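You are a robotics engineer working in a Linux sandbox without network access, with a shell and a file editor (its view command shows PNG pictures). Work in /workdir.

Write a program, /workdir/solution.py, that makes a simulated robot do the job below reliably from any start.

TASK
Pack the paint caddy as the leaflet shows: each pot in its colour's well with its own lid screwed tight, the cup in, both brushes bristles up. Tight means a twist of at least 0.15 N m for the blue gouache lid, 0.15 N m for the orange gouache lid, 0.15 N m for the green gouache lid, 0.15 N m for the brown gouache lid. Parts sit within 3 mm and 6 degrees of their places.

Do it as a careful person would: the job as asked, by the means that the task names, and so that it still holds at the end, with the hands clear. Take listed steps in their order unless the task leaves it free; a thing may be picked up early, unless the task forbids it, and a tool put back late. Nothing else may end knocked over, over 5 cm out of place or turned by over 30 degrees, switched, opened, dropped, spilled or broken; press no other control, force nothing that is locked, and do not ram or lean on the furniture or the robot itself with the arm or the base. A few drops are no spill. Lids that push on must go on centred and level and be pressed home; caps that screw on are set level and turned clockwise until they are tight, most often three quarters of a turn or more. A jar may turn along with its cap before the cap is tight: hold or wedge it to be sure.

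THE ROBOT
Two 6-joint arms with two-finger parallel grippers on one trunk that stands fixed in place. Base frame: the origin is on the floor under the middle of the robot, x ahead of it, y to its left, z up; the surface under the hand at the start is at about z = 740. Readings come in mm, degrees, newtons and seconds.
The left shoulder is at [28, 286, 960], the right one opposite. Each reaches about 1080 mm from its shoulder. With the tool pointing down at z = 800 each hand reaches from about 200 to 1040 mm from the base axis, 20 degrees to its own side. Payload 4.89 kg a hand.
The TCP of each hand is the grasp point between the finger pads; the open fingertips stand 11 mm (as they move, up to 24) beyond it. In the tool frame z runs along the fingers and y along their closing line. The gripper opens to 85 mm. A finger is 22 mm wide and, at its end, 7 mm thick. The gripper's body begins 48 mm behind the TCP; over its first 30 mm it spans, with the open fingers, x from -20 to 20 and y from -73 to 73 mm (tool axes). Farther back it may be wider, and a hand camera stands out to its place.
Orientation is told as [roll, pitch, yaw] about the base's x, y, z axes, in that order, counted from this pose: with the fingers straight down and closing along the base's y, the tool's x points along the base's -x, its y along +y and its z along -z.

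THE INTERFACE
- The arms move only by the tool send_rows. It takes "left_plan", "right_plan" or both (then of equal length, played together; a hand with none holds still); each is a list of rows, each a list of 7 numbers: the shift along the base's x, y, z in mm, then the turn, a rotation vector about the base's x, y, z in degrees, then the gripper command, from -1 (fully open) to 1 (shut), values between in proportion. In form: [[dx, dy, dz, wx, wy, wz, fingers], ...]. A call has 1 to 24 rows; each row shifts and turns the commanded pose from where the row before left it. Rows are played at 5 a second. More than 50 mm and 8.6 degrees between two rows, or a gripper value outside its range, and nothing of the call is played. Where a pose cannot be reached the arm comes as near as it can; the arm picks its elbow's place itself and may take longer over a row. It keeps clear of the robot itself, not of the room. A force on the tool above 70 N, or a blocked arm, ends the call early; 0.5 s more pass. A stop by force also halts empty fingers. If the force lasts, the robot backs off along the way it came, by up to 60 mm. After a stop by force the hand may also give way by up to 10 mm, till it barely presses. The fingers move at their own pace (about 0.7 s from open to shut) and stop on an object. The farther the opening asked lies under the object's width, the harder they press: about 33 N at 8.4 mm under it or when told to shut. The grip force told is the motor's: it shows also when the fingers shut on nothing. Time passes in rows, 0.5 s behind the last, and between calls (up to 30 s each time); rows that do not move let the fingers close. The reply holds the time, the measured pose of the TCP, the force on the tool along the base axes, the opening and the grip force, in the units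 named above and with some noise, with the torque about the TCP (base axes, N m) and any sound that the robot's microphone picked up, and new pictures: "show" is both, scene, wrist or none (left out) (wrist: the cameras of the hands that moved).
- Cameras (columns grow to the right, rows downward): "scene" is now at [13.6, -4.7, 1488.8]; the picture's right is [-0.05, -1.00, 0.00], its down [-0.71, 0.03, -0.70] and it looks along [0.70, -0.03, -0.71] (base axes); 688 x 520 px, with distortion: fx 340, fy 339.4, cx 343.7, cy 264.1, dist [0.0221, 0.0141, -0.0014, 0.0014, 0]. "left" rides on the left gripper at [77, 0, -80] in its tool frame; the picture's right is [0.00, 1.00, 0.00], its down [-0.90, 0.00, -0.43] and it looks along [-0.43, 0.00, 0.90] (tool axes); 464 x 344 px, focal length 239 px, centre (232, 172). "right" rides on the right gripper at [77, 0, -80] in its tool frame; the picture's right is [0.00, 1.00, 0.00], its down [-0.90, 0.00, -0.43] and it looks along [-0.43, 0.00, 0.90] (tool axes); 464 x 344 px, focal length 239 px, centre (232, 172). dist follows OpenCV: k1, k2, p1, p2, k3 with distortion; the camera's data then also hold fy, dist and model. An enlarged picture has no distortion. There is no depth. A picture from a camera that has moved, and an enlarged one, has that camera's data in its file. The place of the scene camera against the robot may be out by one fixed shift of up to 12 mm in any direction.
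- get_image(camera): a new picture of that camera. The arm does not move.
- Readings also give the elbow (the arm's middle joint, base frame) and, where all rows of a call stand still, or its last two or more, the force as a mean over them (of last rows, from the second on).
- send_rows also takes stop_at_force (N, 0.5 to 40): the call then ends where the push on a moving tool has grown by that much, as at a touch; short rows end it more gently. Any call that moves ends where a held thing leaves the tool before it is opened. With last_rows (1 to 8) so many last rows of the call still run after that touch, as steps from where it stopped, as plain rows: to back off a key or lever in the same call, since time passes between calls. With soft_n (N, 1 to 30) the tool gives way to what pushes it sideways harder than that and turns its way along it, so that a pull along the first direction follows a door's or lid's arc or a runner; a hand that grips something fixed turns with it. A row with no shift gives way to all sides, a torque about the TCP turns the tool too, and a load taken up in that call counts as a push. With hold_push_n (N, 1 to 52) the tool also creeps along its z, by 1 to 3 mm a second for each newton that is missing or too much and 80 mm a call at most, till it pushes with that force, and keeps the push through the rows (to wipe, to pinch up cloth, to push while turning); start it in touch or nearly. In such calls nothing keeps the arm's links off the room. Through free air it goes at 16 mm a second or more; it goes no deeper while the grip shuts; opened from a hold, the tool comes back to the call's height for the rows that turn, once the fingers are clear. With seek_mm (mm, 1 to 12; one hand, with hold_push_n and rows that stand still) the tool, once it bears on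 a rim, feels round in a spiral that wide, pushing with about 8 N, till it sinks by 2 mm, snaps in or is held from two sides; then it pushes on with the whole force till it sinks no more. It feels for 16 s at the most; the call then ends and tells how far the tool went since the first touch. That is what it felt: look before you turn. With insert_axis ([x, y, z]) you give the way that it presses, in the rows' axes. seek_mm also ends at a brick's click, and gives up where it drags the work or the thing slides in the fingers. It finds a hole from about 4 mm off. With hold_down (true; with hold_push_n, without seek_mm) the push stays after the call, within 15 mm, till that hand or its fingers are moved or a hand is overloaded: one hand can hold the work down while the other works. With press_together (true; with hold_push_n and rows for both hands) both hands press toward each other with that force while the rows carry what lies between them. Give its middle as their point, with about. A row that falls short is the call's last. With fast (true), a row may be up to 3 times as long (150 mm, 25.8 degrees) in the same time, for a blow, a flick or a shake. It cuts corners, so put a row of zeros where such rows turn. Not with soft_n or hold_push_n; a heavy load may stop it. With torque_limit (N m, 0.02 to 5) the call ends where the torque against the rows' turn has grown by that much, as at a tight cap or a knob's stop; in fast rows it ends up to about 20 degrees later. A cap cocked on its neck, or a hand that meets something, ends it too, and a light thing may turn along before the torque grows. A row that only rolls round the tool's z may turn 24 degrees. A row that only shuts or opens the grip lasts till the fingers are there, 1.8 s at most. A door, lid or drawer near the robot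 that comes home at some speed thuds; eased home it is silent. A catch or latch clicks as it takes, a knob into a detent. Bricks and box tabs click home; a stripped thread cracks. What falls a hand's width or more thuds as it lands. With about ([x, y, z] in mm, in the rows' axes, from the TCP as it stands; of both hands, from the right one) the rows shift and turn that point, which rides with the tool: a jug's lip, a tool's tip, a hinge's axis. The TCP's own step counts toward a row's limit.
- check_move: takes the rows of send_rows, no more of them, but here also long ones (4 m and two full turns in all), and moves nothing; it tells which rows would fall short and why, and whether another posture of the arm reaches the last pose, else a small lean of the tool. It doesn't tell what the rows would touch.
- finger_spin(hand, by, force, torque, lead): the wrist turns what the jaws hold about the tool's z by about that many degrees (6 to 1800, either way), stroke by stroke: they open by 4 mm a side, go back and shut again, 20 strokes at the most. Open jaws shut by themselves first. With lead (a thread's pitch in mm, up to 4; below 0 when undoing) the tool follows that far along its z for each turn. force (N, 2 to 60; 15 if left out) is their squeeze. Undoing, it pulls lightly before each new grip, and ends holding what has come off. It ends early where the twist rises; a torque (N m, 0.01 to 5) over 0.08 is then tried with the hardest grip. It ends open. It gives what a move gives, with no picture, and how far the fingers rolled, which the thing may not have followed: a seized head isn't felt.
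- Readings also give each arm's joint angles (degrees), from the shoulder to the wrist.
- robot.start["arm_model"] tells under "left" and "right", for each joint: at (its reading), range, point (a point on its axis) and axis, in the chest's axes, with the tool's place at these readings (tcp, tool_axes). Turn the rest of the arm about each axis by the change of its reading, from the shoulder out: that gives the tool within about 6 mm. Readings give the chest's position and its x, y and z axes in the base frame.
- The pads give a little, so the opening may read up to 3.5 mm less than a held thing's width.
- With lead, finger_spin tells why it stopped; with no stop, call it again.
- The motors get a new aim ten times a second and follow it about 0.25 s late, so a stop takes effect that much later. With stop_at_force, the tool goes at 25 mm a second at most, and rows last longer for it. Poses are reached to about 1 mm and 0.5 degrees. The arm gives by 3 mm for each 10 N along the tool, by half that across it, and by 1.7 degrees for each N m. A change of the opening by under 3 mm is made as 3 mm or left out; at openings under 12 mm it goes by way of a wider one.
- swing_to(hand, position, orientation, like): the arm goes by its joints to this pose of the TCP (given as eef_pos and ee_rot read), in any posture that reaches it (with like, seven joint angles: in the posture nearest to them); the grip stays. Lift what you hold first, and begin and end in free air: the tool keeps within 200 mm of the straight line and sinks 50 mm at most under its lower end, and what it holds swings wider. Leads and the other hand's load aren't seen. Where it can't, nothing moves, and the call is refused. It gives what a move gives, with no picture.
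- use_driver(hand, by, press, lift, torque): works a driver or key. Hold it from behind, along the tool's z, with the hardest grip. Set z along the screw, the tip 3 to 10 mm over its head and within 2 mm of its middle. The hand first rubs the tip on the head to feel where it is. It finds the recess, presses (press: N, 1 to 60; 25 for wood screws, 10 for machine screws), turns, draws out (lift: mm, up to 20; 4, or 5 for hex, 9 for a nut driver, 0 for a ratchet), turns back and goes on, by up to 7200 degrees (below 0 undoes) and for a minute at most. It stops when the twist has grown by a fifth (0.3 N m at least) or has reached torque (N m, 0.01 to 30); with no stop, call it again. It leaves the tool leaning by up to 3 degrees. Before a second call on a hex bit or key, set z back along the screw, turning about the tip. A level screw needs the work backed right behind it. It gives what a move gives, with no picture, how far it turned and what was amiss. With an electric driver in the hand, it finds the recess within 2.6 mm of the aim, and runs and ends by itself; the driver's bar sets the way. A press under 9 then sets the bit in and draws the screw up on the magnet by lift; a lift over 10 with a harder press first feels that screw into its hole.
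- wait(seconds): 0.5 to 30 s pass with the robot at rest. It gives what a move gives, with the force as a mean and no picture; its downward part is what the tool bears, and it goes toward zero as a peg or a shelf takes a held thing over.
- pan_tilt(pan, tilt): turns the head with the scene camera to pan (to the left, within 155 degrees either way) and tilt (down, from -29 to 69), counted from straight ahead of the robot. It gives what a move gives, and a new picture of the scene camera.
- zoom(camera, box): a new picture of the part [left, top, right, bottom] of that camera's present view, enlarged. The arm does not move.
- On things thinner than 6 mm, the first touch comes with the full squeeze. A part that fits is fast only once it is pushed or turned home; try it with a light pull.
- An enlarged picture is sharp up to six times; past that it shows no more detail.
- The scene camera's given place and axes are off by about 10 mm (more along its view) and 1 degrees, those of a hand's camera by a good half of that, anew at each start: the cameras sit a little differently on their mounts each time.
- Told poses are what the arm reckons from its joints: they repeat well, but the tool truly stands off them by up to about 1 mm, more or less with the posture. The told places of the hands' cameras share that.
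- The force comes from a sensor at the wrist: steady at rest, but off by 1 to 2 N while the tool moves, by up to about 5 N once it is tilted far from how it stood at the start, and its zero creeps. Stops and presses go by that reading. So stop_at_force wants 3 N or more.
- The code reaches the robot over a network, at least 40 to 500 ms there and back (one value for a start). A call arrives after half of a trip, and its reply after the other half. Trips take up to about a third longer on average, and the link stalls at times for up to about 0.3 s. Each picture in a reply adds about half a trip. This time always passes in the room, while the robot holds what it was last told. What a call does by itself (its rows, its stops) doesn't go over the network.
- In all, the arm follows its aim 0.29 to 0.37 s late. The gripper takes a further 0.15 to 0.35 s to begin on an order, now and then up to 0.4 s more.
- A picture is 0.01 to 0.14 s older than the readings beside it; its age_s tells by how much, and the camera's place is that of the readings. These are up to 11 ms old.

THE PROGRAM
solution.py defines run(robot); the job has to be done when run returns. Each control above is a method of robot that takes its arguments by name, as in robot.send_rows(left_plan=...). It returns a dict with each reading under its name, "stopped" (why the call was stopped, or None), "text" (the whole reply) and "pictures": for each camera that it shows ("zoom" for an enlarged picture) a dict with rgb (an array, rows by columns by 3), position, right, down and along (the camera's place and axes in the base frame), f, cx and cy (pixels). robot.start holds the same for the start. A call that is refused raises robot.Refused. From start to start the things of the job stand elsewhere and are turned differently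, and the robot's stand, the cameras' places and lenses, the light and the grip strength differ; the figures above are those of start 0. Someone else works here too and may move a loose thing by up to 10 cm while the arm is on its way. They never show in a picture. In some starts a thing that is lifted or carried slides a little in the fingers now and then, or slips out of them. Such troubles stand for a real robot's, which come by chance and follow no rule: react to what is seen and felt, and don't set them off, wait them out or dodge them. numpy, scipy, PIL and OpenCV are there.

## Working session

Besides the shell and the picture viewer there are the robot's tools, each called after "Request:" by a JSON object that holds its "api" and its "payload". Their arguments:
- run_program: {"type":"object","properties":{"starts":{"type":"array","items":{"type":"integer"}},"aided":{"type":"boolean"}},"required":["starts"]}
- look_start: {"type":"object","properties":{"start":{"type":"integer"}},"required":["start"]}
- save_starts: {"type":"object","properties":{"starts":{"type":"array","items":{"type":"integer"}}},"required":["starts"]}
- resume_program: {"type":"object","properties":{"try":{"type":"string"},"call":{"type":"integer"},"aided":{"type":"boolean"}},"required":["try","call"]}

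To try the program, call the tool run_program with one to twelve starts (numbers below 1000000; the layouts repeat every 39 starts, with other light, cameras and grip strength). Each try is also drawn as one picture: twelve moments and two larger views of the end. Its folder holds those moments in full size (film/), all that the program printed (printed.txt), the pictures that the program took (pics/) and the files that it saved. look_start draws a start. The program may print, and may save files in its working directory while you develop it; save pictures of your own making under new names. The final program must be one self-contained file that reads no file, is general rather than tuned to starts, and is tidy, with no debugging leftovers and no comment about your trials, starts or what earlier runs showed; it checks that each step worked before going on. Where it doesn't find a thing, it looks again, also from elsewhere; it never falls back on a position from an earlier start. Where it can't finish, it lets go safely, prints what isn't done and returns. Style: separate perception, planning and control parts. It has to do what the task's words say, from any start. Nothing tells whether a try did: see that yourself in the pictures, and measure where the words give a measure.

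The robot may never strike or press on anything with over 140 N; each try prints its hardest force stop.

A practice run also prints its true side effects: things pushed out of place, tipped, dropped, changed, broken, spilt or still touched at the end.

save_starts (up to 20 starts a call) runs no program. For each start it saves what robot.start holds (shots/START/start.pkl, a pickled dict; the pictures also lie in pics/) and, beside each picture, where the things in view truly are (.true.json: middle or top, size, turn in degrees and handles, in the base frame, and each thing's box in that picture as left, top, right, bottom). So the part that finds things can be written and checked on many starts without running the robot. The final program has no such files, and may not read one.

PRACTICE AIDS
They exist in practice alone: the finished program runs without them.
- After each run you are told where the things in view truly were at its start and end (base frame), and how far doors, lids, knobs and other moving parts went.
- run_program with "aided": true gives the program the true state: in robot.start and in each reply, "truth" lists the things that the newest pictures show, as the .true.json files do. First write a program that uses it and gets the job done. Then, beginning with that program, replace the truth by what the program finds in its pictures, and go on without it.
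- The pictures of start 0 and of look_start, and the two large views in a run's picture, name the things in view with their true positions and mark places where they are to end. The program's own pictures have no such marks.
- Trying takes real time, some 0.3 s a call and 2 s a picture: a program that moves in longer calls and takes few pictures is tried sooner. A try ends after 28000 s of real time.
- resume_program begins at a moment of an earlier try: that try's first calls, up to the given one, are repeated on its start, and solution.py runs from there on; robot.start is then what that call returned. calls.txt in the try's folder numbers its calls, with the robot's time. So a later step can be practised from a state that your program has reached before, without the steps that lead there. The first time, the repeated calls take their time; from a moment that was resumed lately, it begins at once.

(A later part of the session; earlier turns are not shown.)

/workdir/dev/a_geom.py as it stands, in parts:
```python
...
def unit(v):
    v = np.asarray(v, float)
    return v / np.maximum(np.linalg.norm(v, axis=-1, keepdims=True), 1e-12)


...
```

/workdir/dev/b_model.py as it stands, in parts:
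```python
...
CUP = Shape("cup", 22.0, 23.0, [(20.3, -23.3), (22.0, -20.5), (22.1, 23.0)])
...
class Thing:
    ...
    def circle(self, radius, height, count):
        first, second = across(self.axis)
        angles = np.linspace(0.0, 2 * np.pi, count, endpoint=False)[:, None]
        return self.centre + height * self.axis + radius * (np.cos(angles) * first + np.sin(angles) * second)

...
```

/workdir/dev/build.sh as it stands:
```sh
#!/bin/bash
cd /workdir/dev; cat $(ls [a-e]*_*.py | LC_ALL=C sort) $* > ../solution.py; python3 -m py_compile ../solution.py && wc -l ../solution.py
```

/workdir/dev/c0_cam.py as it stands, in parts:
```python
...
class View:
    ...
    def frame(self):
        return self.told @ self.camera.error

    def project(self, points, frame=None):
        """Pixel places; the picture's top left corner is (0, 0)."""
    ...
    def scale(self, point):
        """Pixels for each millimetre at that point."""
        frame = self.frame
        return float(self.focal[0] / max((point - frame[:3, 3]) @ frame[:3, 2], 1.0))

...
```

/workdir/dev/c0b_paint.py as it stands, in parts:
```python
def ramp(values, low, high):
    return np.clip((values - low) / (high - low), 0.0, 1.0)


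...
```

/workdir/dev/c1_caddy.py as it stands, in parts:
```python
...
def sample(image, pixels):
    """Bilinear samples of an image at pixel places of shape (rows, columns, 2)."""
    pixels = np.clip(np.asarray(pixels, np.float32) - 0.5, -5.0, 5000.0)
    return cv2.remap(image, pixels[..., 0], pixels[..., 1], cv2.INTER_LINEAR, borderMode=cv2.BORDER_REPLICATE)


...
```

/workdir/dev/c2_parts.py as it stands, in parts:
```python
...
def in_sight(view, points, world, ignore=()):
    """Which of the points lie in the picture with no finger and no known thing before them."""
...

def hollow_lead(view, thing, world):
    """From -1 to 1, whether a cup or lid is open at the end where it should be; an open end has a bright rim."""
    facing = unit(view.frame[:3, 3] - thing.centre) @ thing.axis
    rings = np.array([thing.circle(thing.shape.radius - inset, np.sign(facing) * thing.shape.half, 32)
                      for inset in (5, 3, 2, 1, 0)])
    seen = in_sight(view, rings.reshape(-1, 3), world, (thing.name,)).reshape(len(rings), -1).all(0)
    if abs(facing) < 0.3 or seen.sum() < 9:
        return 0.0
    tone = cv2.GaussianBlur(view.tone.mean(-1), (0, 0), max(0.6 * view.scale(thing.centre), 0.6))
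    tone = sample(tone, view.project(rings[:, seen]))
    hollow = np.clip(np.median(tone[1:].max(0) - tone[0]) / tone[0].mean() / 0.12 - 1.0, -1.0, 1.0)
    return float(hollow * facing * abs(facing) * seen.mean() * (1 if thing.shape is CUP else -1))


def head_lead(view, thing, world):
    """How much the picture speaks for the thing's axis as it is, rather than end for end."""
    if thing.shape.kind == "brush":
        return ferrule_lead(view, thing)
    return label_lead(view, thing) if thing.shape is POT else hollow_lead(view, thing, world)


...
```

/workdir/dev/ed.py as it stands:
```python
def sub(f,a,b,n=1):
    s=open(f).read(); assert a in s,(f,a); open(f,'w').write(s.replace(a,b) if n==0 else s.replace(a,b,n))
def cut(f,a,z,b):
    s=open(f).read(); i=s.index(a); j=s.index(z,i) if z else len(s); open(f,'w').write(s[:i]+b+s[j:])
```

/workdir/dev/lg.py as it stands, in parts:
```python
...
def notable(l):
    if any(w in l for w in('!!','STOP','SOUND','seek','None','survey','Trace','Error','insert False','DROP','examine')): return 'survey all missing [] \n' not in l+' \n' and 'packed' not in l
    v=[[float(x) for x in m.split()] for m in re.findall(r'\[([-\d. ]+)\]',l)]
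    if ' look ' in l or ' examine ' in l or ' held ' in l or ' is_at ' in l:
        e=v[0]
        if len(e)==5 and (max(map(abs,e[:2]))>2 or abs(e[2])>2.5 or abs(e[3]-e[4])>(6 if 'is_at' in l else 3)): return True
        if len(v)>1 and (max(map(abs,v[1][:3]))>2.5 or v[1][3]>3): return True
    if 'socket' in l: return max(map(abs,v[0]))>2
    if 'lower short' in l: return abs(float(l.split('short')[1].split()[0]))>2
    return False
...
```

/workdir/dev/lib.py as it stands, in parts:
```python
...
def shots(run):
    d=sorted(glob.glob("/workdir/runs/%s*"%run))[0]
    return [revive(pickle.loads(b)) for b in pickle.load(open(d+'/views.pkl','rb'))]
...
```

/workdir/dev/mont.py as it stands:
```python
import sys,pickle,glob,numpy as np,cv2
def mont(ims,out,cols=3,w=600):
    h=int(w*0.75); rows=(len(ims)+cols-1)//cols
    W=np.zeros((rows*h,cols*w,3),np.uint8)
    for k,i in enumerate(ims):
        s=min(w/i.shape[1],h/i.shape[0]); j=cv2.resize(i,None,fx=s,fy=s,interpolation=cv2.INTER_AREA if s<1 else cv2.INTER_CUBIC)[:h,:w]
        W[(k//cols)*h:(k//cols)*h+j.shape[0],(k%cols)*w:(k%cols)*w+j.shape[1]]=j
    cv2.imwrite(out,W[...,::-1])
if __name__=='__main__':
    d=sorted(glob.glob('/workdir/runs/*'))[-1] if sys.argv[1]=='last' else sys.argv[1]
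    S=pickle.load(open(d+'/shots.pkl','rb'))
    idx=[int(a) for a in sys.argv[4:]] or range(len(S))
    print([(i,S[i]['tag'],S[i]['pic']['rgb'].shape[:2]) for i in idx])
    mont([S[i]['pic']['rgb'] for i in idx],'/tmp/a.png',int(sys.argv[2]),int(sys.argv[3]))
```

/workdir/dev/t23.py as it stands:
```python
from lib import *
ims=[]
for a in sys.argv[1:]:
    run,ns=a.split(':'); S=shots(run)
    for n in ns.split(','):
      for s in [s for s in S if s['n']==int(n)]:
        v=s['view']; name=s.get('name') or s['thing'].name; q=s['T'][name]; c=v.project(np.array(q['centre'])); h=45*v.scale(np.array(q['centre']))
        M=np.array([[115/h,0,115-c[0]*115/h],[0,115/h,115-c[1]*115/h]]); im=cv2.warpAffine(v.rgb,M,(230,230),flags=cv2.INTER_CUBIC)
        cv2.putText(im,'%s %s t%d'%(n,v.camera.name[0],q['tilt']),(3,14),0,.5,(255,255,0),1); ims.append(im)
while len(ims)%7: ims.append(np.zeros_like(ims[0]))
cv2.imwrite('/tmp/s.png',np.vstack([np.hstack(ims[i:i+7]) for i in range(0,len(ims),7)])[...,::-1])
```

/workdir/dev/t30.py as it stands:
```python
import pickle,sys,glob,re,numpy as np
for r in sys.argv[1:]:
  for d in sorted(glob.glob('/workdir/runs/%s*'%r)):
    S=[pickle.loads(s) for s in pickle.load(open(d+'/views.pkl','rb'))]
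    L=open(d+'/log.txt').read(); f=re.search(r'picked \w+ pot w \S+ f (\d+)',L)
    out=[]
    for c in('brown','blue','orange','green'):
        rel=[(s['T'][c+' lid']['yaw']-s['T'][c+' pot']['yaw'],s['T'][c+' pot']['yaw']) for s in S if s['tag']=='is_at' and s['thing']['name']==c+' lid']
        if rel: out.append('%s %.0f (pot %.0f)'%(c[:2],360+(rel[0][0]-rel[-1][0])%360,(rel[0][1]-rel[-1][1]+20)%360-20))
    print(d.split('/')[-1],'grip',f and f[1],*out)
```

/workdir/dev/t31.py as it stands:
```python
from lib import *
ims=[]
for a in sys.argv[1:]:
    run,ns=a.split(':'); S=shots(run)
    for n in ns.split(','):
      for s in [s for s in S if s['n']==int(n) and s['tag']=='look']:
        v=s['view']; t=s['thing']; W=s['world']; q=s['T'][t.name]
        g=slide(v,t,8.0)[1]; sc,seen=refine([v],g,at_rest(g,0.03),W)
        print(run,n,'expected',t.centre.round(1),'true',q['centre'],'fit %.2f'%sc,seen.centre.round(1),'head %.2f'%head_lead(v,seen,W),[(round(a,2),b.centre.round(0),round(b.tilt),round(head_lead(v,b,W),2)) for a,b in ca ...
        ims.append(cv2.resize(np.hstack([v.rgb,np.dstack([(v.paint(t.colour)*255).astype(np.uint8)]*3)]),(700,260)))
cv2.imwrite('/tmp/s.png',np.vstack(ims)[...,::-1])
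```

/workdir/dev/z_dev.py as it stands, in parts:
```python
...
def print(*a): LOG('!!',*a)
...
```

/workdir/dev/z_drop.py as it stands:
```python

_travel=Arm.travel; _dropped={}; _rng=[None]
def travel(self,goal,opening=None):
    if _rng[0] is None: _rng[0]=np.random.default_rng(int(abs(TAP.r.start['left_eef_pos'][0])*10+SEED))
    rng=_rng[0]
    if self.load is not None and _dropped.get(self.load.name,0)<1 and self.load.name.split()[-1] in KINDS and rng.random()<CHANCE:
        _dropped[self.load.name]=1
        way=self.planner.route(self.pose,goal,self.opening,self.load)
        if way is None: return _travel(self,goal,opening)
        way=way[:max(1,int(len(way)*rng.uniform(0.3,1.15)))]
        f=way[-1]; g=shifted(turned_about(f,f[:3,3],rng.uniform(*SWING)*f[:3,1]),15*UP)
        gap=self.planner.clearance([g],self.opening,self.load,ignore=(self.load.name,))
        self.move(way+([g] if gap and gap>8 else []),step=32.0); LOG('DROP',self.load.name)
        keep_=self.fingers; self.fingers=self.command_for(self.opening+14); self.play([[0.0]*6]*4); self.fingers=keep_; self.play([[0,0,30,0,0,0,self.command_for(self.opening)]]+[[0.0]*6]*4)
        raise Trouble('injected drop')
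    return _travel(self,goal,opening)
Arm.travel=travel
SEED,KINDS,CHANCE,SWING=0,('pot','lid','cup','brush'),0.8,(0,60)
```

```bash
cd /workdir/dev; cat > /tmp/p.py <<'E'
from ed import *
cut('c2_parts.py','def hollow_lead(','def head_lead(','''def hollow_lead(view, thing, world):
    """From -1 to 1, whether a cup or lid is open at the end where it should be; an open end has a bright rim."""
    facing = unit(view.frame[:3, 3] - thing.centre) @ thing.axis
    radii = thing.shape.radius + np.arange(-6.0, 2.1, 0.5)
    rings = np.array([thing.circle(radius, np.sign(facing) * thing.shape.half, 32) for radius in radii])
    seen = in_sight(view, rings.reshape(-1, 3), world, (thing.name,)).reshape(len(rings), -1).all(0)
    if abs(facing) < 0.3 or seen.sum() < 9:
        return 0.0
    tone = cv2.GaussianBlur(view.tone.mean(-1), (0, 0), max(0.45 * view.scale(thing.centre), 0.6))
    tone = sample(tone, view.project(rings[:, seen]))
    tone = tone / tone[:3].mean()
    step = np.median(tone[6:13].max(0) - tone[2])
    ridge = np.percentile((tone - np.maximum(np.minimum.accumulate(tone), np.minimum.accumulate(tone[::-1])[::-1])).max(0), 70)
    hollow = 0.8 * ramp(step, 0.0, 0.24) + 1.2 * ramp(ridge, 0.0, 0.11) - 1.0
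    return float(hollow * facing * abs(facing) * seen.mean() * (1 if thing.shape is CUP else -1))


''')
E
PYTHONPATH=. python3 /tmp/p.py; sed -i '$d' t32.py; sed -i '$d' t32.py; OMP_NUM_THREADS=1 timeout 500 python3 t32.py | cut -c1-70; python3 t31.py 017_start114:109,123 | cut -c1-150;  ./build.sh z_dev.py
```

```text
lid hand closed 90 old [-1.   -0.94 -0.79 -0.44  0.03] med [0.   0.   
lid hand open 57 old [-0.1   0.01  1.    1.    1.  ] med [0.   0.01 0.
lid scene closed 15 old [-0.96 -0.94 -0.85 -0.46 -0.11] med [0.   0.  
lid scene open 20 old [0.28 0.36 1.   1.   1.  ] med [0.01 0.02 0.13 0
cup hand closed 4 old [-0.93 -0.77 -0.39  0.58  1.  ] med [0.   0.   0
cup hand open 37 old [-0.63  0.2   1.    1.    1.  ] med [0.   0.04 0.
cup scene open 6 old [-0.95 -0.13  1.    1.    1.  ] med [0.   0.06 0.
017_start114 109 expected [ 926.7 -336.2  758.4] true [926.0, -338.0, 758.0] fit 0.72 [ 926.7 -336.3  758.6] head 0.16 [(0.72, array([ 927., -336.,  7
017_start114 123 expected [ 926.5 -336.1  758.5] true [926.0, -338.0, 758.0] fit 0.75 [ 926.5 -336.4  758.6] head 0.09 [(0.75, array([ 927., -336.,  7
2258 ../solution.py
```

Request:
{"api": "run_program", "payload": {"starts": [107,81,80,89], "aided": true}}

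```text
start 107: the program ran to its end; ended at 994 s after 447 calls; force stops 0; side effects: none; picture: runs/020_start107/film.png
truly, at the start (base frame, mm): wooden paint caddy middle [831.0, -16.0, 758.0], turned -88.0 degrees; blue gouache pot middle [1000.0, 76.0, 761.0], turned 0.0 degrees; orange gouache pot middle [750.0, 326.0, 777.0], turned -98.0 degrees; green gouache pot middle [685.0, 106.0, 765.0], turned 104.0 degrees; brown gouache pot middle [667.0, -6.0, 765.0], turned 111.0 degrees; white brush cup middle [827.0, 258.0, 775.0], turned -126.0 degrees; thick stencil brush middle [913.0, -215.0, 770.0], turned -90.0 degrees; thin stencil brush middle [913.0, -275.0, 768.0], turned -90.0 degrees; blue gouache lid middle [711.0, -274.0, 757.0], turned -14.0 degrees; orange gouache lid middle [654.0, -390.0, 746.0], turned -117.0 degrees; green gouache lid middle [668.0, -133.0, 746.0], turned -36.0 degrees; brown gouache lid middle [882.0, -454.0, 755.0], turned 59.0 degrees; paint pot ware board middle [875.0, 260.0, 746.0], turned -90.0 degrees; lid ware board middle [875.0, -310.0, 753.0], turned -90.0 degrees
truly, at the end (base frame, mm): wooden paint caddy middle [832.0, -16.0, 758.0], turned -88.0 degrees; blue gouache pot middle [790.0, 62.0, 771.0], turned -13.0 degrees; orange gouache pot middle [792.0, -16.0, 771.0], turned -151.0 degrees; green gouache pot middle [796.0, -94.0, 771.0], turned 99.0 degrees; brown gouache pot middle [867.0, 63.0, 771.0], turned 80.0 degrees; white brush cup middle [871.0, -14.0, 769.0], turned -171.0 degrees; thick stencil brush middle [873.0, -75.0, 804.0], turned -76.0 degrees; thin stencil brush middle [874.0, -114.0, 804.0], turned -60.0 degrees; blue gouache lid middle [790.0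, 62.0, 793.0], turned 133.0 degrees; orange gouache lid middle [792.0, -16.0, 793.0], turned 79.0 degrees; green gouache lid middle [796.0, -94.0, 793.0], turned 130.0 degrees; brown gouache lid middle [867.0, 63.0, 793.0], turned -84.0 degrees
2 troubles;  447  992 !! The caddy is packed. clock 992 calls 447

start 81: the program ran to its end; ended at 992 s after 458 calls; force stops 0; side effects: none; picture: runs/020_start81/film.png
truly, at the start (base frame, mm): wooden paint caddy middle [793.0, -85.0, 758.0], turned -91.0 degrees; blue gouache pot middle [612.0, 48.0, 765.0], turned -81.0 degrees; orange gouache pot middle [861.0, 239.0, 777.0], turned -92.0 degrees; green gouache pot middle [896.0, 33.0, 761.0], turned 179.0 degrees; brown gouache pot middle [674.0, 302.0, 777.0], turned 38.0 degrees; white brush cup middle [942.0, -109.0, 763.0], turned 52.0 degrees; thick stencil brush middle [863.0, -265.0, 770.0], turned -90.0 degrees; thin stencil brush middle [863.0, -325.0, 768.0], turned -90.0 degrees; blue gouache lid middle [608.0, -112.0, 746.0], turned 70.0 degrees; orange gouache lid middle [874.0, -375.0, 758.0], turned 2.0 degrees; green gouache lid middle [884.0, -458.0, 758.0], turned 16.0 degrees; brown gouache lid middle [936.0, -187.0, 746.0], turned -41.0 degrees; lid ware board middle [825.0, -360.0, 753.0], turned -90.0 degrees; paint pot ware board middle [819.0, 223.0, 746.0], turned -89.0 degrees
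truly, at the end (base frame, mm): wooden paint caddy middle [795.0, -85.0, 758.0], turned -91.0 degrees; blue gouache pot middle [758.0, -5.0, 771.0], turned -122.0 degrees; orange gouache pot middle [756.0, -86.0, 771.0], turned -162.0 degrees; green gouache pot middle [754.0, -162.0, 771.0], turned -156.0 degrees; brown gouache pot middle [836.0, -9.0, 771.0], turned 4.0 degrees; white brush cup middle [835.0, -86.0, 769.0], turned 82.0 degrees; thick stencil brush middle [832.0, -146.0, 804.0], turned -90.0 degrees; thin stencil brush middle [831.0, -186.0, 804.0], turned -37.0 degrees; blue gouache lid middle [758.0, -5.0, 793.0], turned -131.0 degrees; orange gouache lid middle [756.0, -86.0, 793.0], turned -114.0 degrees; green gouache lid middle [754.0, -162.0, 793.0], turned -165.0 degrees; brown gouache lid middle [836.0, -9.0, 793.0], turned 68.0 degrees
3 troubles;  458  989 !! The caddy is packed. clock 989 calls 458

start 80: the program ran to its end; ended at 918 s after 448 calls; force stops 0; side effects: none; picture: runs/020_start80/film.png
truly, at the start (base frame, mm): wooden paint caddy middle [875.0, -75.0, 758.0], turned -90.0 degrees; blue gouache pot middle [699.0, 289.0, 761.0], turned 87.0 degrees; orange gouache pot middle [854.0, 292.0, 777.0], turned -25.0 degrees; green gouache pot middle [731.0, 151.0, 765.0], turned 149.0 degrees; brown gouache pot middle [957.0, 216.0, 777.0], turned -177.0 degrees; white brush cup middle [999.0, -72.0, 763.0], turned -52.0 degrees; thick stencil brush middle [963.0, -265.0, 770.0], turned -90.0 degrees; thin stencil brush middle [963.0, -325.0, 768.0], turned -90.0 degrees; blue gouache lid middle [700.0, -134.0, 746.0], turned -55.0 degrees; orange gouache lid middle [767.0, -346.0, 758.0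], turned -180.0 degrees; green gouache lid middle [685.0, -371.0, 746.0], turned -127.0 degrees; brown gouache lid middle [1002.0, -175.0, 746.0], turned 23.0 degrees; paint pot ware board middle [913.0, 210.0, 746.0], turned -90.0 degrees
truly, at the end (base frame, mm): wooden paint caddy middle [876.0, -75.0, 758.0], turned -90.0 degrees; blue gouache pot middle [839.0, 2.0, 771.0], turned -149.0 degrees; orange gouache pot middle [837.0, -75.0, 771.0], turned -87.0 degrees; green gouache pot middle [837.0, -154.0, 771.0], turned 124.0 degrees; brown gouache pot middle [916.0, 3.0, 771.0], turned 154.0 degrees; white brush cup middle [915.0, -76.0, 769.0], turned 22.0 degrees; thick stencil brush middle [915.0, -135.0, 804.0], turned -60.0 degrees; thin stencil brush middle [914.0, -175.0, 804.0], turned -86.0 degrees; blue gouache lid middle [839.0, 2.0, 793.0], turned 123.0 degrees; orange gouache lid middle [837.0, -75.0, 793.0], turned -3.0 degrees; green gouache lid middle [837.0, -154.0, 793.0], turned 12.0 degrees; brown gouache lid middle [916.0, 3.0, 793.0], turned 174.0 degrees
2 troubles;  448  917 !! The caddy is packed. clock 917 calls 448

start 89: the program ran to its end; ended at 752 s after 362 calls; force stops 0; side effects: none; picture: runs/020_start89/film.png
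truly, at the start (base frame, mm): wooden paint caddy middle [663.0, -65.0, 758.0], turned -91.0 degrees; blue gouache pot middle [518.0, 116.0, 765.0], turned 151.0 degrees; orange gouache pot middle [713.0, 121.0, 777.0], turned -49.0 degrees; green gouache pot middle [782.0, 268.0, 777.0], turned 17.0 degrees; brown gouache pot middle [589.0, 283.0, 777.0], turned 36.0 degrees; white brush cup middle [832.0, 16.0, 762.0], turned 2.0 degrees; thick stencil brush middle [763.0, -265.0, 770.0], turned -90.0 degrees; thin stencil brush middle [763.0, -325.0, 768.0], turned -90.0 degrees; blue gouache lid middle [794.0, -378.0, 758.0], turned 44.0 degrees; orange gouache lid middle [836.0, -136.0, 746.0], turned 97.0 degrees; green gouache lid middle [841.0, -32.0, 746.0], turned 59.0 degrees; brown gouache lid middle [640.0, -575.0, 746.0], turned -4.0 degrees; lid ware board middle [725.0, -360.0, 753.0], turned -90.0 degrees; paint pot ware board middle [725.0, 210.0, 746.0], turned -90.0 degrees
truly, at the end (base frame, mm): wooden paint caddy middle [664.0, -65.0, 758.0], turned -91.0 degrees; blue gouache pot middle [626.0, 14.0, 771.0], turned 115.0 degrees; orange gouache pot middle [626.0, -64.0, 771.0], turned -106.0 degrees; green gouache pot middle [624.0, -143.0, 771.0], turned -71.0 degrees; brown gouache pot middle [706.0, 12.0, 771.0], turned -4.0 degrees; white brush cup middle [704.0, -66.0, 769.0], turned -149.0 degrees; thick stencil brush middle [702.0, -125.0, 804.0], turned -61.0 degrees; thin stencil brush middle [702.0, -166.0, 804.0], turned -30.0 degrees; blue gouache lid middle [626.0, 14.0, 793.0], turned -68.0 degrees; orange gouache lid middle [626.0, -64.0, 793.0], turned -106.0 degrees; green gouache lid middle [624.0, -143.0, 793.0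], turned 121.0 degrees; brown gouache lid middle [706.0, 12.0, 793.0], turned -98.0 degrees
1 troubles;  362  749 !! The caddy is packed. clock 749 calls 362
```

```bash
cd /workdir/dev; python3 - <<'E'
from ed import *
sub('lg.py',"    if ' look ' in l or","    if 'brush' in l and (' look ' in l or 'is_at' in l): return max(map(abs,v[0][:3]))>6.5\n    if ' look ' in l or")
sub('lg.py',"max(map(abs,v[1][:3]))>2.5 or","max(map(abs,v[1][:3]))>(6 if 'brush' in l else 2.5) or")
sub('lg.py',"'DROP','examine'","'DROP'")
sub('lg.py',"max(map(abs,e[:2]))>2 or abs(e[2])>2.5","max(map(abs,e[:2]))>2.6 or abs(e[2])>3")
sub('lg.py',"if any(w in l for w in('!!','STOP','SOUND'","if 'STOP' in l and 'left the tool' in l: return False\n    if any(w in l for w in('!!','STOP','SOUND'")
sub('lg.py',"return 'survey all missing [] \\n' not in l+' \\n' and","return not l.strip().endswith('missing []') and")
E
python3 lg.py 020 | cut -c1-130; python3 t30.py 020; grep "push [23]" ../runs/020_start107/log.txt ../runs/020_start81/log.txt -h | cut -c1-90; grep -h -B1 "push 27" ../runs/020*/log.txt | grep -o "short [-0-9.]*" | tr '\n' ' '
```

```text
== 020_start107  447  992 !! The caddy is packed. | grip 23 turns 575+9 606+4 544+10 542+12
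 72 139 !! Trouble: the left hand did not arrive: stopped in row 6 (left hand): the held thing left the tool; the commanded pose i
 137 281 held [-0. -0. -1.1 0.4 0. ] slip [ 0.1 -0.4 -6. 0.2]
 402 910 held [ 1.1 -0.1 0.3 0.1 0. ] slip [ 0.1 -0.1 3.2 0.2]
== 020_start80  448  917 !! The caddy is packed. | grip 21 turns 533+24 545+17 542+12 596+17
 71 124 held [-0.3 -0.1 0.6 0.4 2. ] slip [ 2.9 1.8 -7.4 0.5]
 377 776 !! Trouble: the fingers missed the thick brush
 418 868 held [ 7.5 -0.7 -4. 90. 91. ] slip [ 3.2 -0. -3.6 0.2]
 420 874 lower short -3.9 F [ 0.3 -0.1 0. ]
== 020_start81  458  989 !! The caddy is packed. | grip 30 turns 540+13 553+7 570+14 558+13
 63 100 held [-0.9 1.1 -1.8 0.4 0. ] slip [ 0.3 0.5 -17.7 0.5]
 83 139 lower short 32.0 F [ 0.9 0. -1. ]
 83 139 insert False [-0.6 0.5 32. ]
 85 142 !! Trouble: the orange pot slipped out
 98 165 examine orange pot [ 0.3 -0.3 -0.8 6.2 0. ]
 101 179 look orange pot l [ 0.3 -1.1 -0.8 5.4 0. ]
 107 189 held [-1.5 0.8 -0.5 1.1 6. ] slip [-2.5 1.5 0.7 1. ]
 131 254 held [-0.1 0.3 -1.1 93.9 93. ] slip [-0.4 0.2 -2.2 3.9]
 422 917 !! Trouble: the fingers missed the thin brush
== 020_start89  362  749 !! The caddy is packed. | grip 40 turns 541+18 541+27 552+13 564+24
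 121 208 is_at brown lid r [ 0.1 -0.1 0.9 6.7 0. ] score 0.64
 165 313 is_at blue lid r [ 0.1 -0.1 1.2 6.3 0. ] score 0.68
 208 412 is_at orange lid r [-0.7 -0.9 1.1 6.8 0. ] score 0.50
 292 613 examine cup [ 0.5 -0.8 1.2 93.1 90. ]
020_start107 grip 23 br 535 (pot 46) bl 540 (pot 64) or 534 (pot 20) gr 534 (pot 20)
020_start80 grip 21 br 540 (pot 14) bl 540 (pot 17) or 535 (pot 17) gr 540 (pot 70)
020_start81 grip 30 br 534 (pot 17) bl 533 (pot 27) or 540 (pot 42) gr 534 (pot 37)
020_start89 grip 40 br 534 (pot 25) bl 539 (pot 22) or 535 (pot 27) gr 540 (pot 43)
 213  461 twist 9/36 push 27 True z 822.4 [-1.4  0.6  3.6] T -0.04
 269  603 twist 4/36 push 27 True z 824.1 [-0.8 -1.   5.1] T 0.01
 313  710 twist 10/36 push 27 True z 823.8 [-2.1 -0.2  5.4] T 0.01
 357  816 twist 12/36 push 27 True z 823.8 [-2.2  0.1  4.7] T 0.00
 206  428 twist 13/36 push 27 True z 822.2 [-2.5  0.9  2.7] T 0.00
 250  532 twist 7/36 push 27 True z 822.4 [-2.  -0.4  4. ] T 0.02
 300  652 twist 14/36 push 27 True z 822.3 [-0.4 -0.2  3. ] T 0.00
 344  759 twist 13/36 push 27 True z 822.5 [-2.6  0.1  3.7] T 0.03
short -0.9 short 0.2 short 0.5 short 0.5 short -0.8 short -0.2 short -0.7 short -0.5 short -0.9 short -1.0 short -0.9 short -0.9 short -0.3 short -0.3 short -0.5 short -0.6 
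```

```bash
cd /workdir/dev; grep -B7 -A9 "fingers missed" ../runs/020_start80/log.txt | cut -c1-120; echo;  grep -B7 -A7 "fingers missed" ../runs/020_start81/log.txt | cut -c1-120; python3 - <<'E'
from lib import *
for run,name in(('020_start80','thick brush'),('020_start81','thin brush')):
    last=None
    for s in shots(run):
        q=s['T'][name]; k=(q['centre'],q['yaw'],q['tilt'])
        if k!=last: print(run,s['n'],s['tag'],k)
        last=k
E
```

```text
 347  715 is_at cup r [-0.6  1.1 -0.8  1.8  0. ] score 0.72
 353  725 look thick brush r [-0.2 -0.5 -0.1 90.  90. ]
 357  733 picked thick brush w 15.8 f 21 lean 100
 360  740 held [-0.   0.4  0.8 90.3 90. ] slip [0.3 0.4 0.7 0.8]
 362  745 lower short 0.8 F [0.3 0.3 1.2]
 369  762 look thick brush l [ 4.1 -1.2 -0.  90.  90. ]
 371  765 look thick brush l [ 3.9 -1.1 -0.  90.  90. ]
 377  776 !! Trouble: the fingers missed the thick brush
 383  782 survey ['thick brush'] missing []
 389  796 examine thick brush [ 0.6 -0.3  0.  90.  90. ]
 392  814 look thick brush l [ 0.7 -0.5  0.  90.  90. ]
 396  822 picked thick brush w 15.8 f 21 lean 45
 399  829 held [ 0.9  0.1 -0.4  1.1  0. ] slip [ 0.3 -0.2  0.5  0.9]
 399  829 socket [ 0.4  0.  -0.2]
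 401  836 lower short -0.1 F [ 0.5 -0.7  0.9]
 401  836 insert True [ 0.9 -0.3 -0.1]
 404  839 is_at thick brush l [ 1.8 -0.9  0.2  3.7  0. ] score 0.65

 394  863 insert True [ 0.4  0.2 -0.2]
 397  867 is_at thick brush l [3.4 0.3 1.5 1.2 0. ] score 0.68
 403  877 look thin brush r [-0.4  0.9  0.  90.  90. ]
 407  886 picked thin brush w 12.2 f 30 lean 90
 410  892 held [ 0.5  0.4  0.6 91.3 90. ] slip [ 0.9  0.  -0.1  1.1]
 412  898 lower short -0.2 F [ 0.4  0.7 -0.3]
 416  906 look thin brush r [-0.8 -0.3  0.1 90.  90. ]
 422  917 !! Trouble: the fingers missed the thin brush
 428  924 survey ['thin brush'] missing []
 434  939 examine thin brush [-0.3  0.8  0.  90.  90. ]
 437  957 look thin brush l [ 0.2  0.5  0.1 90.  90. ]
 441  965 picked thin brush w 12.2 f 29 lean 45
 444  973 held [0.2 1.3 0.2 1.2 1. ] slip [0.1 1.1 0.1 1.1]
 444  973 socket [-0.4 -0.1 -0.2]
 446  980 lower short 0.1 F [-0.1  0.7  1. ]
020_start80 39 look ([963.0, -265.0, 770.0], -90.0, 90)
020_start80 360 held ([623.0, -204.0, 812.0], 91.0, 90)
020_start80 369 look ([623.0, -210.0, 748.0], 90.0, 90)
020_start80 389 examine ([628.0, -138.0, 748.0], 93.0, 90)
020_start80 399 held ([915.0, -136.0, 869.0], -59.0, 0)
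020_start80 404 is_at ([915.0, -135.0, 804.0], -60.0, 0)
020_start81 40 look ([863.0, -325.0, 768.0], -90.0, 90)
020_start81 410 held ([523.0, -204.0, 809.0], 90.0, 90)
020_start81 416 look ([523.0, -205.0, 746.0], 90.0, 90)
020_start81 434 examine ([584.0, -265.0, 746.0], 90.0, 90)
020_start81 444 held ([832.0, -185.0, 868.0], -38.0, 1)
020_start81 449 is_at ([831.0, -186.0, 804.0], -37.0, 0)
```

```bash
cd /workdir/dev; sed -i "s/^SEED,KINDS,CHANCE,SWING=.*/SEED,KINDS,CHANCE,SWING=0,('lid',),0.9,(10,60)/" z_drop.py; ./build.sh z_dev.py z_drop.py
```

```text
2276 ../solution.py
```

Request:
{"api": "run_program", "payload": {"starts": [0,8,17], "aided": true}}

```text
start 0: the program ran to its end; ended at 1559 s after 725 calls; force stops 0; side effects: none; picture: runs/021_start0/film.png
truly, at the start (base frame, mm): wooden paint caddy middle [773.0, -76.0, 758.0], turned -88.0 degrees; blue gouache pot middle [622.0, 118.0, 765.0], turned 51.0 degrees; orange gouache pot middle [935.0, 47.0, 765.0], turned -99.0 degrees; green gouache pot middle [877.0, 119.0, 777.0], turned 4.0 degrees; brown gouache pot middle [866.0, 230.0, 777.0], turned -20.0 degrees; white brush cup middle [714.0, 274.0, 775.0], turned -91.0 degrees; thick stencil brush middle [863.0, -265.0, 770.0], turned -90.0 degrees; thin stencil brush middle [863.0, -325.0, 768.0], turned -90.0 degrees; blue gouache lid middle [732.0, -306.0, 758.0], turned 126.0 degrees; orange gouache lid middle [874.0, -404.0, 758.0], turned 44.0 degrees; green gouache lid middle [575.0, -25.0, 746.0], turned 82.0 degrees; brown gouache lid middle [596.0, -380.0, 746.0], turned -61.0 degrees; paint pot ware board middle [825.0, 210.0, 746.0], turned -90.0 degrees; lid ware board middle [825.0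, -360.0, 753.0], turned -90.0 degrees
truly, at the end (base frame, mm): wooden paint caddy middle [774.0, -76.0, 758.0], turned -88.0 degrees; blue gouache pot middle [733.0, 0.0, 771.0], turned 26.0 degrees; orange gouache pot middle [735.0, -76.0, 771.0], turned -134.0 degrees; green gouache pot middle [739.0, -154.0, 771.0], turned -71.0 degrees; brown gouache pot middle [811.0, 3.0, 771.0], turned -60.0 degrees; white brush cup middle [812.0, -74.0, 769.0], turned -136.0 degrees; thick stencil brush middle [814.0, -135.0, 804.0], turned -97.0 degrees; thin stencil brush middle [816.0, -175.0, 804.0], turned -59.0 degrees; blue gouache lid middle [733.0, 0.0, 793.0], turned -18.0 degrees; orange gouache lid middle [735.0, -76.0, 793.0], turned -31.0 degrees; green gouache lid middle [739.0, -154.0, 793.0], turned 45.0 degrees; brown gouache lid middle [811.0, 3.0, 793.0], turned 169.0 degrees
6 troubles;  725 1558 !! The caddy is packed. clock 1558 calls 725

start 8: the program ran to its end; ended at 3118 s after 1337 calls; force stops 0; side effects: none; picture: runs/021_start8/film.png
truly, at the start (base frame, mm): wooden paint caddy middle [836.0, -79.0, 758.0], turned -90.0 degrees; blue gouache pot middle [964.0, -1.0, 765.0], turned -142.0 degrees; orange gouache pot middle [924.0, 253.0, 777.0], turned -45.0 degrees; green gouache pot middle [702.0, -108.0, 765.0], turned -128.0 degrees; brown gouache pot middle [759.0, 138.0, 777.0], turned 71.0 degrees; white brush cup middle [981.0, 157.0, 775.0], turned -143.0 degrees; thick stencil brush middle [913.0, -265.0, 770.0], turned -90.0 degrees; thin stencil brush middle [913.0, -325.0, 768.0], turned -90.0 degrees; blue gouache lid middle [710.0, -338.0, 757.0], turned -89.0 degrees; orange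 gouache lid middle [775.0, -301.0, 758.0], turned -176.0 degrees; green gouache lid middle [564.0, -429.0, 746.0], turned -35.0 degrees; brown gouache lid middle [611.0, -129.0, 746.0], turned -94.0 degrees; paint pot ware board middle [866.0, 232.0, 746.0], turned -94.0 degrees; lid ware board middle [875.0, -360.0, 753.0], turned -90.0 degrees
truly, at the end (base frame, mm): wooden paint caddy middle [837.0, -78.0, 758.0], turned -90.0 degrees; blue gouache pot middle [798.0, -1.0, 771.0], turned -162.0 degrees; orange gouache pot middle [799.0, -78.0, 771.0], turned -118.0 degrees; green gouache pot middle [799.0, -156.0, 771.0], turned -143.0 degrees; brown gouache pot middle [876.0, 0.0, 771.0], turned 52.0 degrees; white brush cup middle [876.0, -78.0, 769.0], turned -174.0 degrees; thick stencil brush middle [876.0, -139.0, 804.0], turned -38.0 degrees; thin stencil brush middle [875.0, -179.0, 804.0], turned -109.0 degrees; blue gouache lid middle [798.0, -1.0, 793.0], turned -72.0 degrees; orange gouache lid middle [799.0, -78.0, 793.0], turned -1.0 degrees; green gouache lid middle [799.0, -156.0, 793.0], turned 134.0 degrees; brown gouache lid middle [831.0, -31.0, 766.0], turned -95.0 degrees
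17 troubles; 1337 3115 !! Not done: brown lid, orange lid clock 3115 calls 1337

start 17: the program ran to its end; ended at 983 s after 436 calls; force stops 0; side effects: none; picture: runs/021_start17/film.png
truly, at the start (base frame, mm): wooden paint caddy middle [775.0, -75.0, 758.0], turned -90.0 degrees; blue gouache pot middle [654.0, 47.0, 765.0], turned -11.0 degrees; orange gouache pot middle [931.0, 227.0, 777.0], turned -19.0 degrees; green gouache pot middle [902.0, 79.0, 777.0], turned -135.0 degrees; brown gouache pot middle [869.0, 224.0, 777.0], turned -179.0 degrees; white brush cup middle [787.0, 210.0, 775.0], turned -174.0 degrees; thick stencil brush middle [863.0, -265.0, 770.0], turned -90.0 degrees; thin stencil brush middle [863.0, -325.0, 768.0], turned -90.0 degrees; blue gouache lid middle [917.0, -161.0, 746.0], turned -149.0 degrees; orange gouache lid middle [929.0, -377.0, 758.0], turned 12.0 degrees; green gouache lid middle [776.0, -534.0, 746.0], turned 41.0 degrees; brown gouache lid middle [845.0, -447.0, 758.0], turned 78.0 degrees; paint pot ware board middle [825.0, 210.0, 746.0], turned -90.0 degrees
truly, at the end (base frame, mm): wooden paint caddy middle [776.0, -75.0, 758.0], turned -90.0 degrees; blue gouache pot middle [738.0, 5.0, 771.0], turned -101.0 degrees; orange gouache pot middle [738.0, -74.0, 771.0], turned -96.0 degrees; green gouache pot middle [738.0, -152.0, 771.0], turned 177.0 degrees; brown gouache pot middle [816.0, 5.0, 771.0], turned 146.0 degrees; white brush cup middle [816.0, -76.0, 769.0], turned 141.0 degrees; thick stencil brush middle [814.0, -135.0, 804.0], turned -96.0 degrees; thin stencil brush middle [814.0, -175.0, 804.0], turned -60.0 degrees; blue gouache lid middle [738.0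, 5.0, 793.0], turned -42.0 degrees; orange gouache lid middle [738.0, -74.0, 793.0], turned 75.0 degrees; green gouache lid middle [738.0, -152.0, 793.0], turned -66.0 degrees; brown gouache lid middle [816.0, 5.0, 793.0], turned -88.0 degrees
3 troubles;  436  980 !! The caddy is packed. clock 980 calls 436
```

```bash
cd /workdir/dev; grep -hE "DROP|!!|examine|picked .* lid|lower short -?[2-9]|None" ../runs/021_start0/log.txt | sed 's/  */ /g' | cut -c1-110; echo; grep -hE "DROP|!!|examine|picked .* lid|None" ../runs/021_start8/log.txt | sed 's/  */ /g' | cut -c1-110 | head -70
```

```text
 115 183 picked brown lid w 45.5 f 33 lean 0
 116 186 DROP brown lid
 118 191 !! Trouble: injected drop
 131 211 examine brown lid [ 0.1 -0. 0.5 0. 0. ]
 137 234 picked brown lid w 45.5 f 33 lean 0
 181 336 picked blue lid w 45.2 f 33 lean 0
 182 338 DROP blue lid
 184 343 !! Trouble: injected drop
 197 364 examine blue lid [ 0.4 -0.3 0.5 180. 180. ]
 203 378 picked blue lid w 45.2 f 32 lean 137
 217 412 picked blue lid w 45.5 f 33 lean 45
 230 438 picked blue lid w 45.2 f 32 lean 0
 274 542 picked orange lid w 45.5 f 33 lean 0
 275 546 DROP orange lid
 277 551 !! Trouble: injected drop
 290 572 examine orange lid [ -0.2 -1.1 0.5 180. 180. ]
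 297 599 picked orange lid w 45.2 f 32 lean 137
 311 632 picked orange lid w 45.5 f 32 lean 45
 325 664 picked orange lid w 45.5 f 33 lean 0
 369 765 picked green lid w 45.2 f 33 lean 0
 370 769 DROP green lid
 372 774 !! Trouble: injected drop
 386 796 examine green lid [ -0.7 -1.2 0.5 180. 180. ]
 393 824 picked green lid w 45.5 f 32 lean 137
 407 857 picked green lid w 45.5 f 33 lean 45
 421 889 picked green lid w 45.5 f 33 lean 0
 455 974 !! Trouble: the turn was cut short: stopped in row 1 (right hand): the held thing left the tool; the 
 466 992 examine green lid None
 473 1013 examine green lid None
 480 1033 examine green lid None
 487 1052 examine green lid None
 494 1069 examine green lid None
 501 1085 examine green lid None
 509 1103 examine green lid None
 516 1122 examine green lid None
 523 1142 examine green lid None
 530 1162 examine green lid None
 538 1182 examine green lid None
 545 1199 examine green lid None
 551 1213 examine green lid None
 558 1227 examine green lid None
 564 1240 examine green lid None
 571 1257 examine green lid None
 577 1272 examine green lid None
 585 1290 examine green lid None
 593 1308 examine green lid None
 601 1326 examine green lid None
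 610 1346 picked green lid w 45.2 f 33 lean 0
 614 1354 lower short -4.4 F [-0.5 -0.5 1.4]
 700 1522 lower short 4.9 F [ 0. -0.8 0. ]
 725 1558 !! The caddy is packed.

 92 154 look green pot r None
 92 154 !! Trouble: the green pot is not where it was
 104 174 examine green pot [-0.4 0.5 0. 0. 0. ]
 128 230 picked brown lid w 45.6 f 42 lean 8
 129 234 DROP brown lid
 131 238 !! Trouble: injected drop
 143 260 examine brown lid [ 0.8 -0.5 0.8 0. 0. ]
 143 260 !! Trouble: no grasp on the brown lid
 153 292 examine blue lid [ 0.5 0. -0.3 28.4 28. ]
 159 308 picked blue lid w 45.6 f 43 lean 0
 160 311 DROP blue lid
 162 316 !! Trouble: injected drop
 175 338 examine blue lid [ 0.8 0.2 0.5 180. 180. ]
 181 357 picked blue lid w 45.6 f 42 lean 144
 195 391 picked blue lid w 45.1 f 42 lean 45
 208 418 picked blue lid w 45.1 f 43 lean 0
 252 520 picked orange lid w 45.1 f 42 lean 0
 253 523 DROP orange lid
 255 528 !! Trouble: injected drop
 268 549 examine orange lid [ -0.5 0.5 0.5 180. 180. ]
 275 571 picked orange lid w 45.1 f 43 lean 137
 289 605 picked orange lid w 45.6 f 42 lean 45
 303 637 picked orange lid w 45.6 f 42 lean 0
 338 722 !! Trouble: the turn was cut short: stopped in row 3 (right hand): the held thing left the tool; the 
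 349 739 picked green lid w 45.1 f 43 lean 0
 350 743 DROP green lid
 352 748 !! Trouble: injected drop
 364 770 examine green lid None
 371 791 examine green lid None
 378 812 examine green lid None
 384 830 examine green lid None
 391 850 examine green lid None
 398 868 examine green lid None
 406 887 examine green lid None
 413 906 examine green lid None
 419 920 examine green lid None
 426 942 examine green lid None
 433 960 examine green lid None
 440 977 examine green lid None
 446 992 examine green lid None
 452 1004 examine green lid None
 458 1016 examine green lid None
 465 1034 examine green lid None
 471 1050 examine green lid None
 479 1068 examine green lid None
 486 1082 examine green lid None
 494 1102 examine green lid None
 503 1121 picked green lid w 45.6 f 42 lean 0
 549 1223 !! Trouble: no grasp on the brown lid
 553 1223 !! Trouble: no grasp on the brown lid
 563 1248 examine orange lid None
 570 1269 examine orange lid None
 577 1290 examine orange lid None
 583 1307 examine orange lid None
 590 1329 examine orange lid None
 598 1353 examine orange lid None
 605 1372 examine orange lid None
 612 1390 examine orange lid None
 619 1408 examine orange lid None
 625 1422 examine orange lid None
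 631 1435 examine orange lid None
 638 1453 examine orange lid None
 645 1470 examine orange lid None
 651 1485 examine orange lid None
 657 1495 examine orange lid None
 665 1514 examine orange lid None
 671 1528 examine orange lid None
 678 1542 examine orange lid None
 686 1561 examine orange lid None
 686 1561 !! Trouble: the orange lid is nowhere to be seen
```

```bash
cd /workdir/dev; grep -B9 -A4 "cut short" ../runs/021_start0/log.txt | sed 's/  */ /g'| cut -c1-130; grep -A14 " 610 1346" ../runs/021_start0/log.txt | sed 's/  */ /g'| cut -c1-110; echo;  grep -B8 -A2 "cut short" ../runs/021_start8/log.txt | sed 's/  */ /g'| cut -c1-130; python3 t23.py 021_start0:466 021_start8:143,364,563; grep -n "SOUND" ../runs/021_start17/log.txt | head -3; python3 lg.py 021_start17 | cut -c1-120
```

```text
 423 892 held [-0.2 -0.6 0.1 0.3 1. ] slip [ 0.5 -0.4 -0.5 0.1]
 423 892 socket [-0.4 0.2 -0.1]
 425 897 lower short -0.1 F [0.3 0.5 0.5]
 425 897 insert True [-0.1 -0.1 -0.1]
 428 901 is_at green lid r [-0.8 -0.6 0.7 1. 0. ] score 0.66
 430 905 is_at green lid r [ 0.7 -0.3 1. 6.4 0. ] score 0.52
 436 924 twist 280/280 push 10 False z 804.2 [4. 0.9 9.8] T 0.03
 444 951 twist 268/280 push 10 True z 801.4 [ 1.2 -1.3 0.3] T 0.00
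 451 967 lower short -0.2 F [-0.1 0.2 0.8]
 455 974 !! Trouble: the turn was cut short: stopped in row 1 (right hand): the held thing left the tool; the commanded pose is no
 460 978 survey ['green lid'] missing [] ('green lid', [28.0, -5.0, -26.0, 0.0, 0.0])
 466 992 examine green lid None
 473 1013 examine green lid None
 480 1033 examine green lid None
 610 1346 picked green lid w 45.2 f 33 lean 0
 612 1348 held [-0.1 -0.3 -0.1 0.2 0. ] slip [-0. -0.6 -0.4 0.1]
 612 1348 socket [-0.8 0.2 0.2]
 614 1354 lower short -4.4 F [-0.5 -0.5 1.4]
 614 1354 insert True [-0.1 0.6 -4.4]
 617 1357 is_at green lid r [ 0.2 -0.4 -0.8 0.3 0. ] score 0.72
 619 1362 is_at green lid r [1. 0.3 0.2 0.6 0. ] score 0.54
 624 1370 twist 2/280 push 10 True z 807.6 [ 0.2 -0.3 1.2] T 0.00
 630 1379 lower short -0.2 F [0. 0.2 1.7]
 632 1386 twist 22/36 push 27 True z 823.1 [-2.5 0.3 5.1] T -0.02
 640 1398 look cup l [-0.1 -0.5 -0. 0. 0. ]
 644 1406 picked cup w 44.1 f 18 lean 0
 646 1410 held [-0.5 -1.2 0.5 2.9 0. ] slip [ 0.4 -0.5 1. 2.8]
 646 1410 socket [-0.9 -0.7 0. ]
 648 1416 lower short 1.1 F [-0.8 0.3 0.1]

 305 640 socket [-0.2 -0.1 0.2]
 307 646 lower short -0.2 F [ 0.5 -0.3 0.7]
 307 646 insert True [ 0.3 -0.9 -0.2]
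 310 649 is_at orange lid r [-0.1 -0.2 1. 0.7 0. ] score 0.74
 312 654 is_at orange lid r [ 1.5 -0.8 0.8 0.3 0. ] score 0.57
 318 671 twist 280/280 push 10 False z 805.2 [ 2. -0.2 8.1] T 0.03
 326 696 twist 275/280 push 10 True z 801.8 [0.6 0.1 0.5] T 0.00
 333 713 lower short -0.2 F [-0.1 0.3 1. ]
 338 722 !! Trouble: the turn was cut short: stopped in row 3 (right hand): the held thing left the tool; the commanded pose is no
 343 726 survey ['orange lid'] missing ['orange lid']
 345 731 look green lid r [-0. 0.6 0.6 0. 0. ]
== 021_start17  436  980 !! The caddy is packed. | grip 44 turns 533+23 604+10 558+11 536+25
 36 44 survey all missing [] ('orange lid', [63.0, 621.0, -12.0, 0.0, 0.0])
 57 97 look blue pot r None
 57 97 !! Trouble: the blue pot is not where it was
 178 368 is_at blue lid r [-0.9 1. 1.5 6.2 0. ] score 0.70
 222 480 DROP orange lid
 224 485 !! Trouble: injected drop
 231 492 survey ['orange lid'] missing ['orange lid']
 407 934 held [ 1.9 1.3 2.2 95.1 89. ] slip [1.5 1. 2.3 5.4]
 409 936 held [ 2.5 0.8 2.7 91.1 85. ] slip [ 0.1 -0.2 0.5 0.7]
 411 942 lower short 8.1 F [-0.4 0.1 0.7]
```

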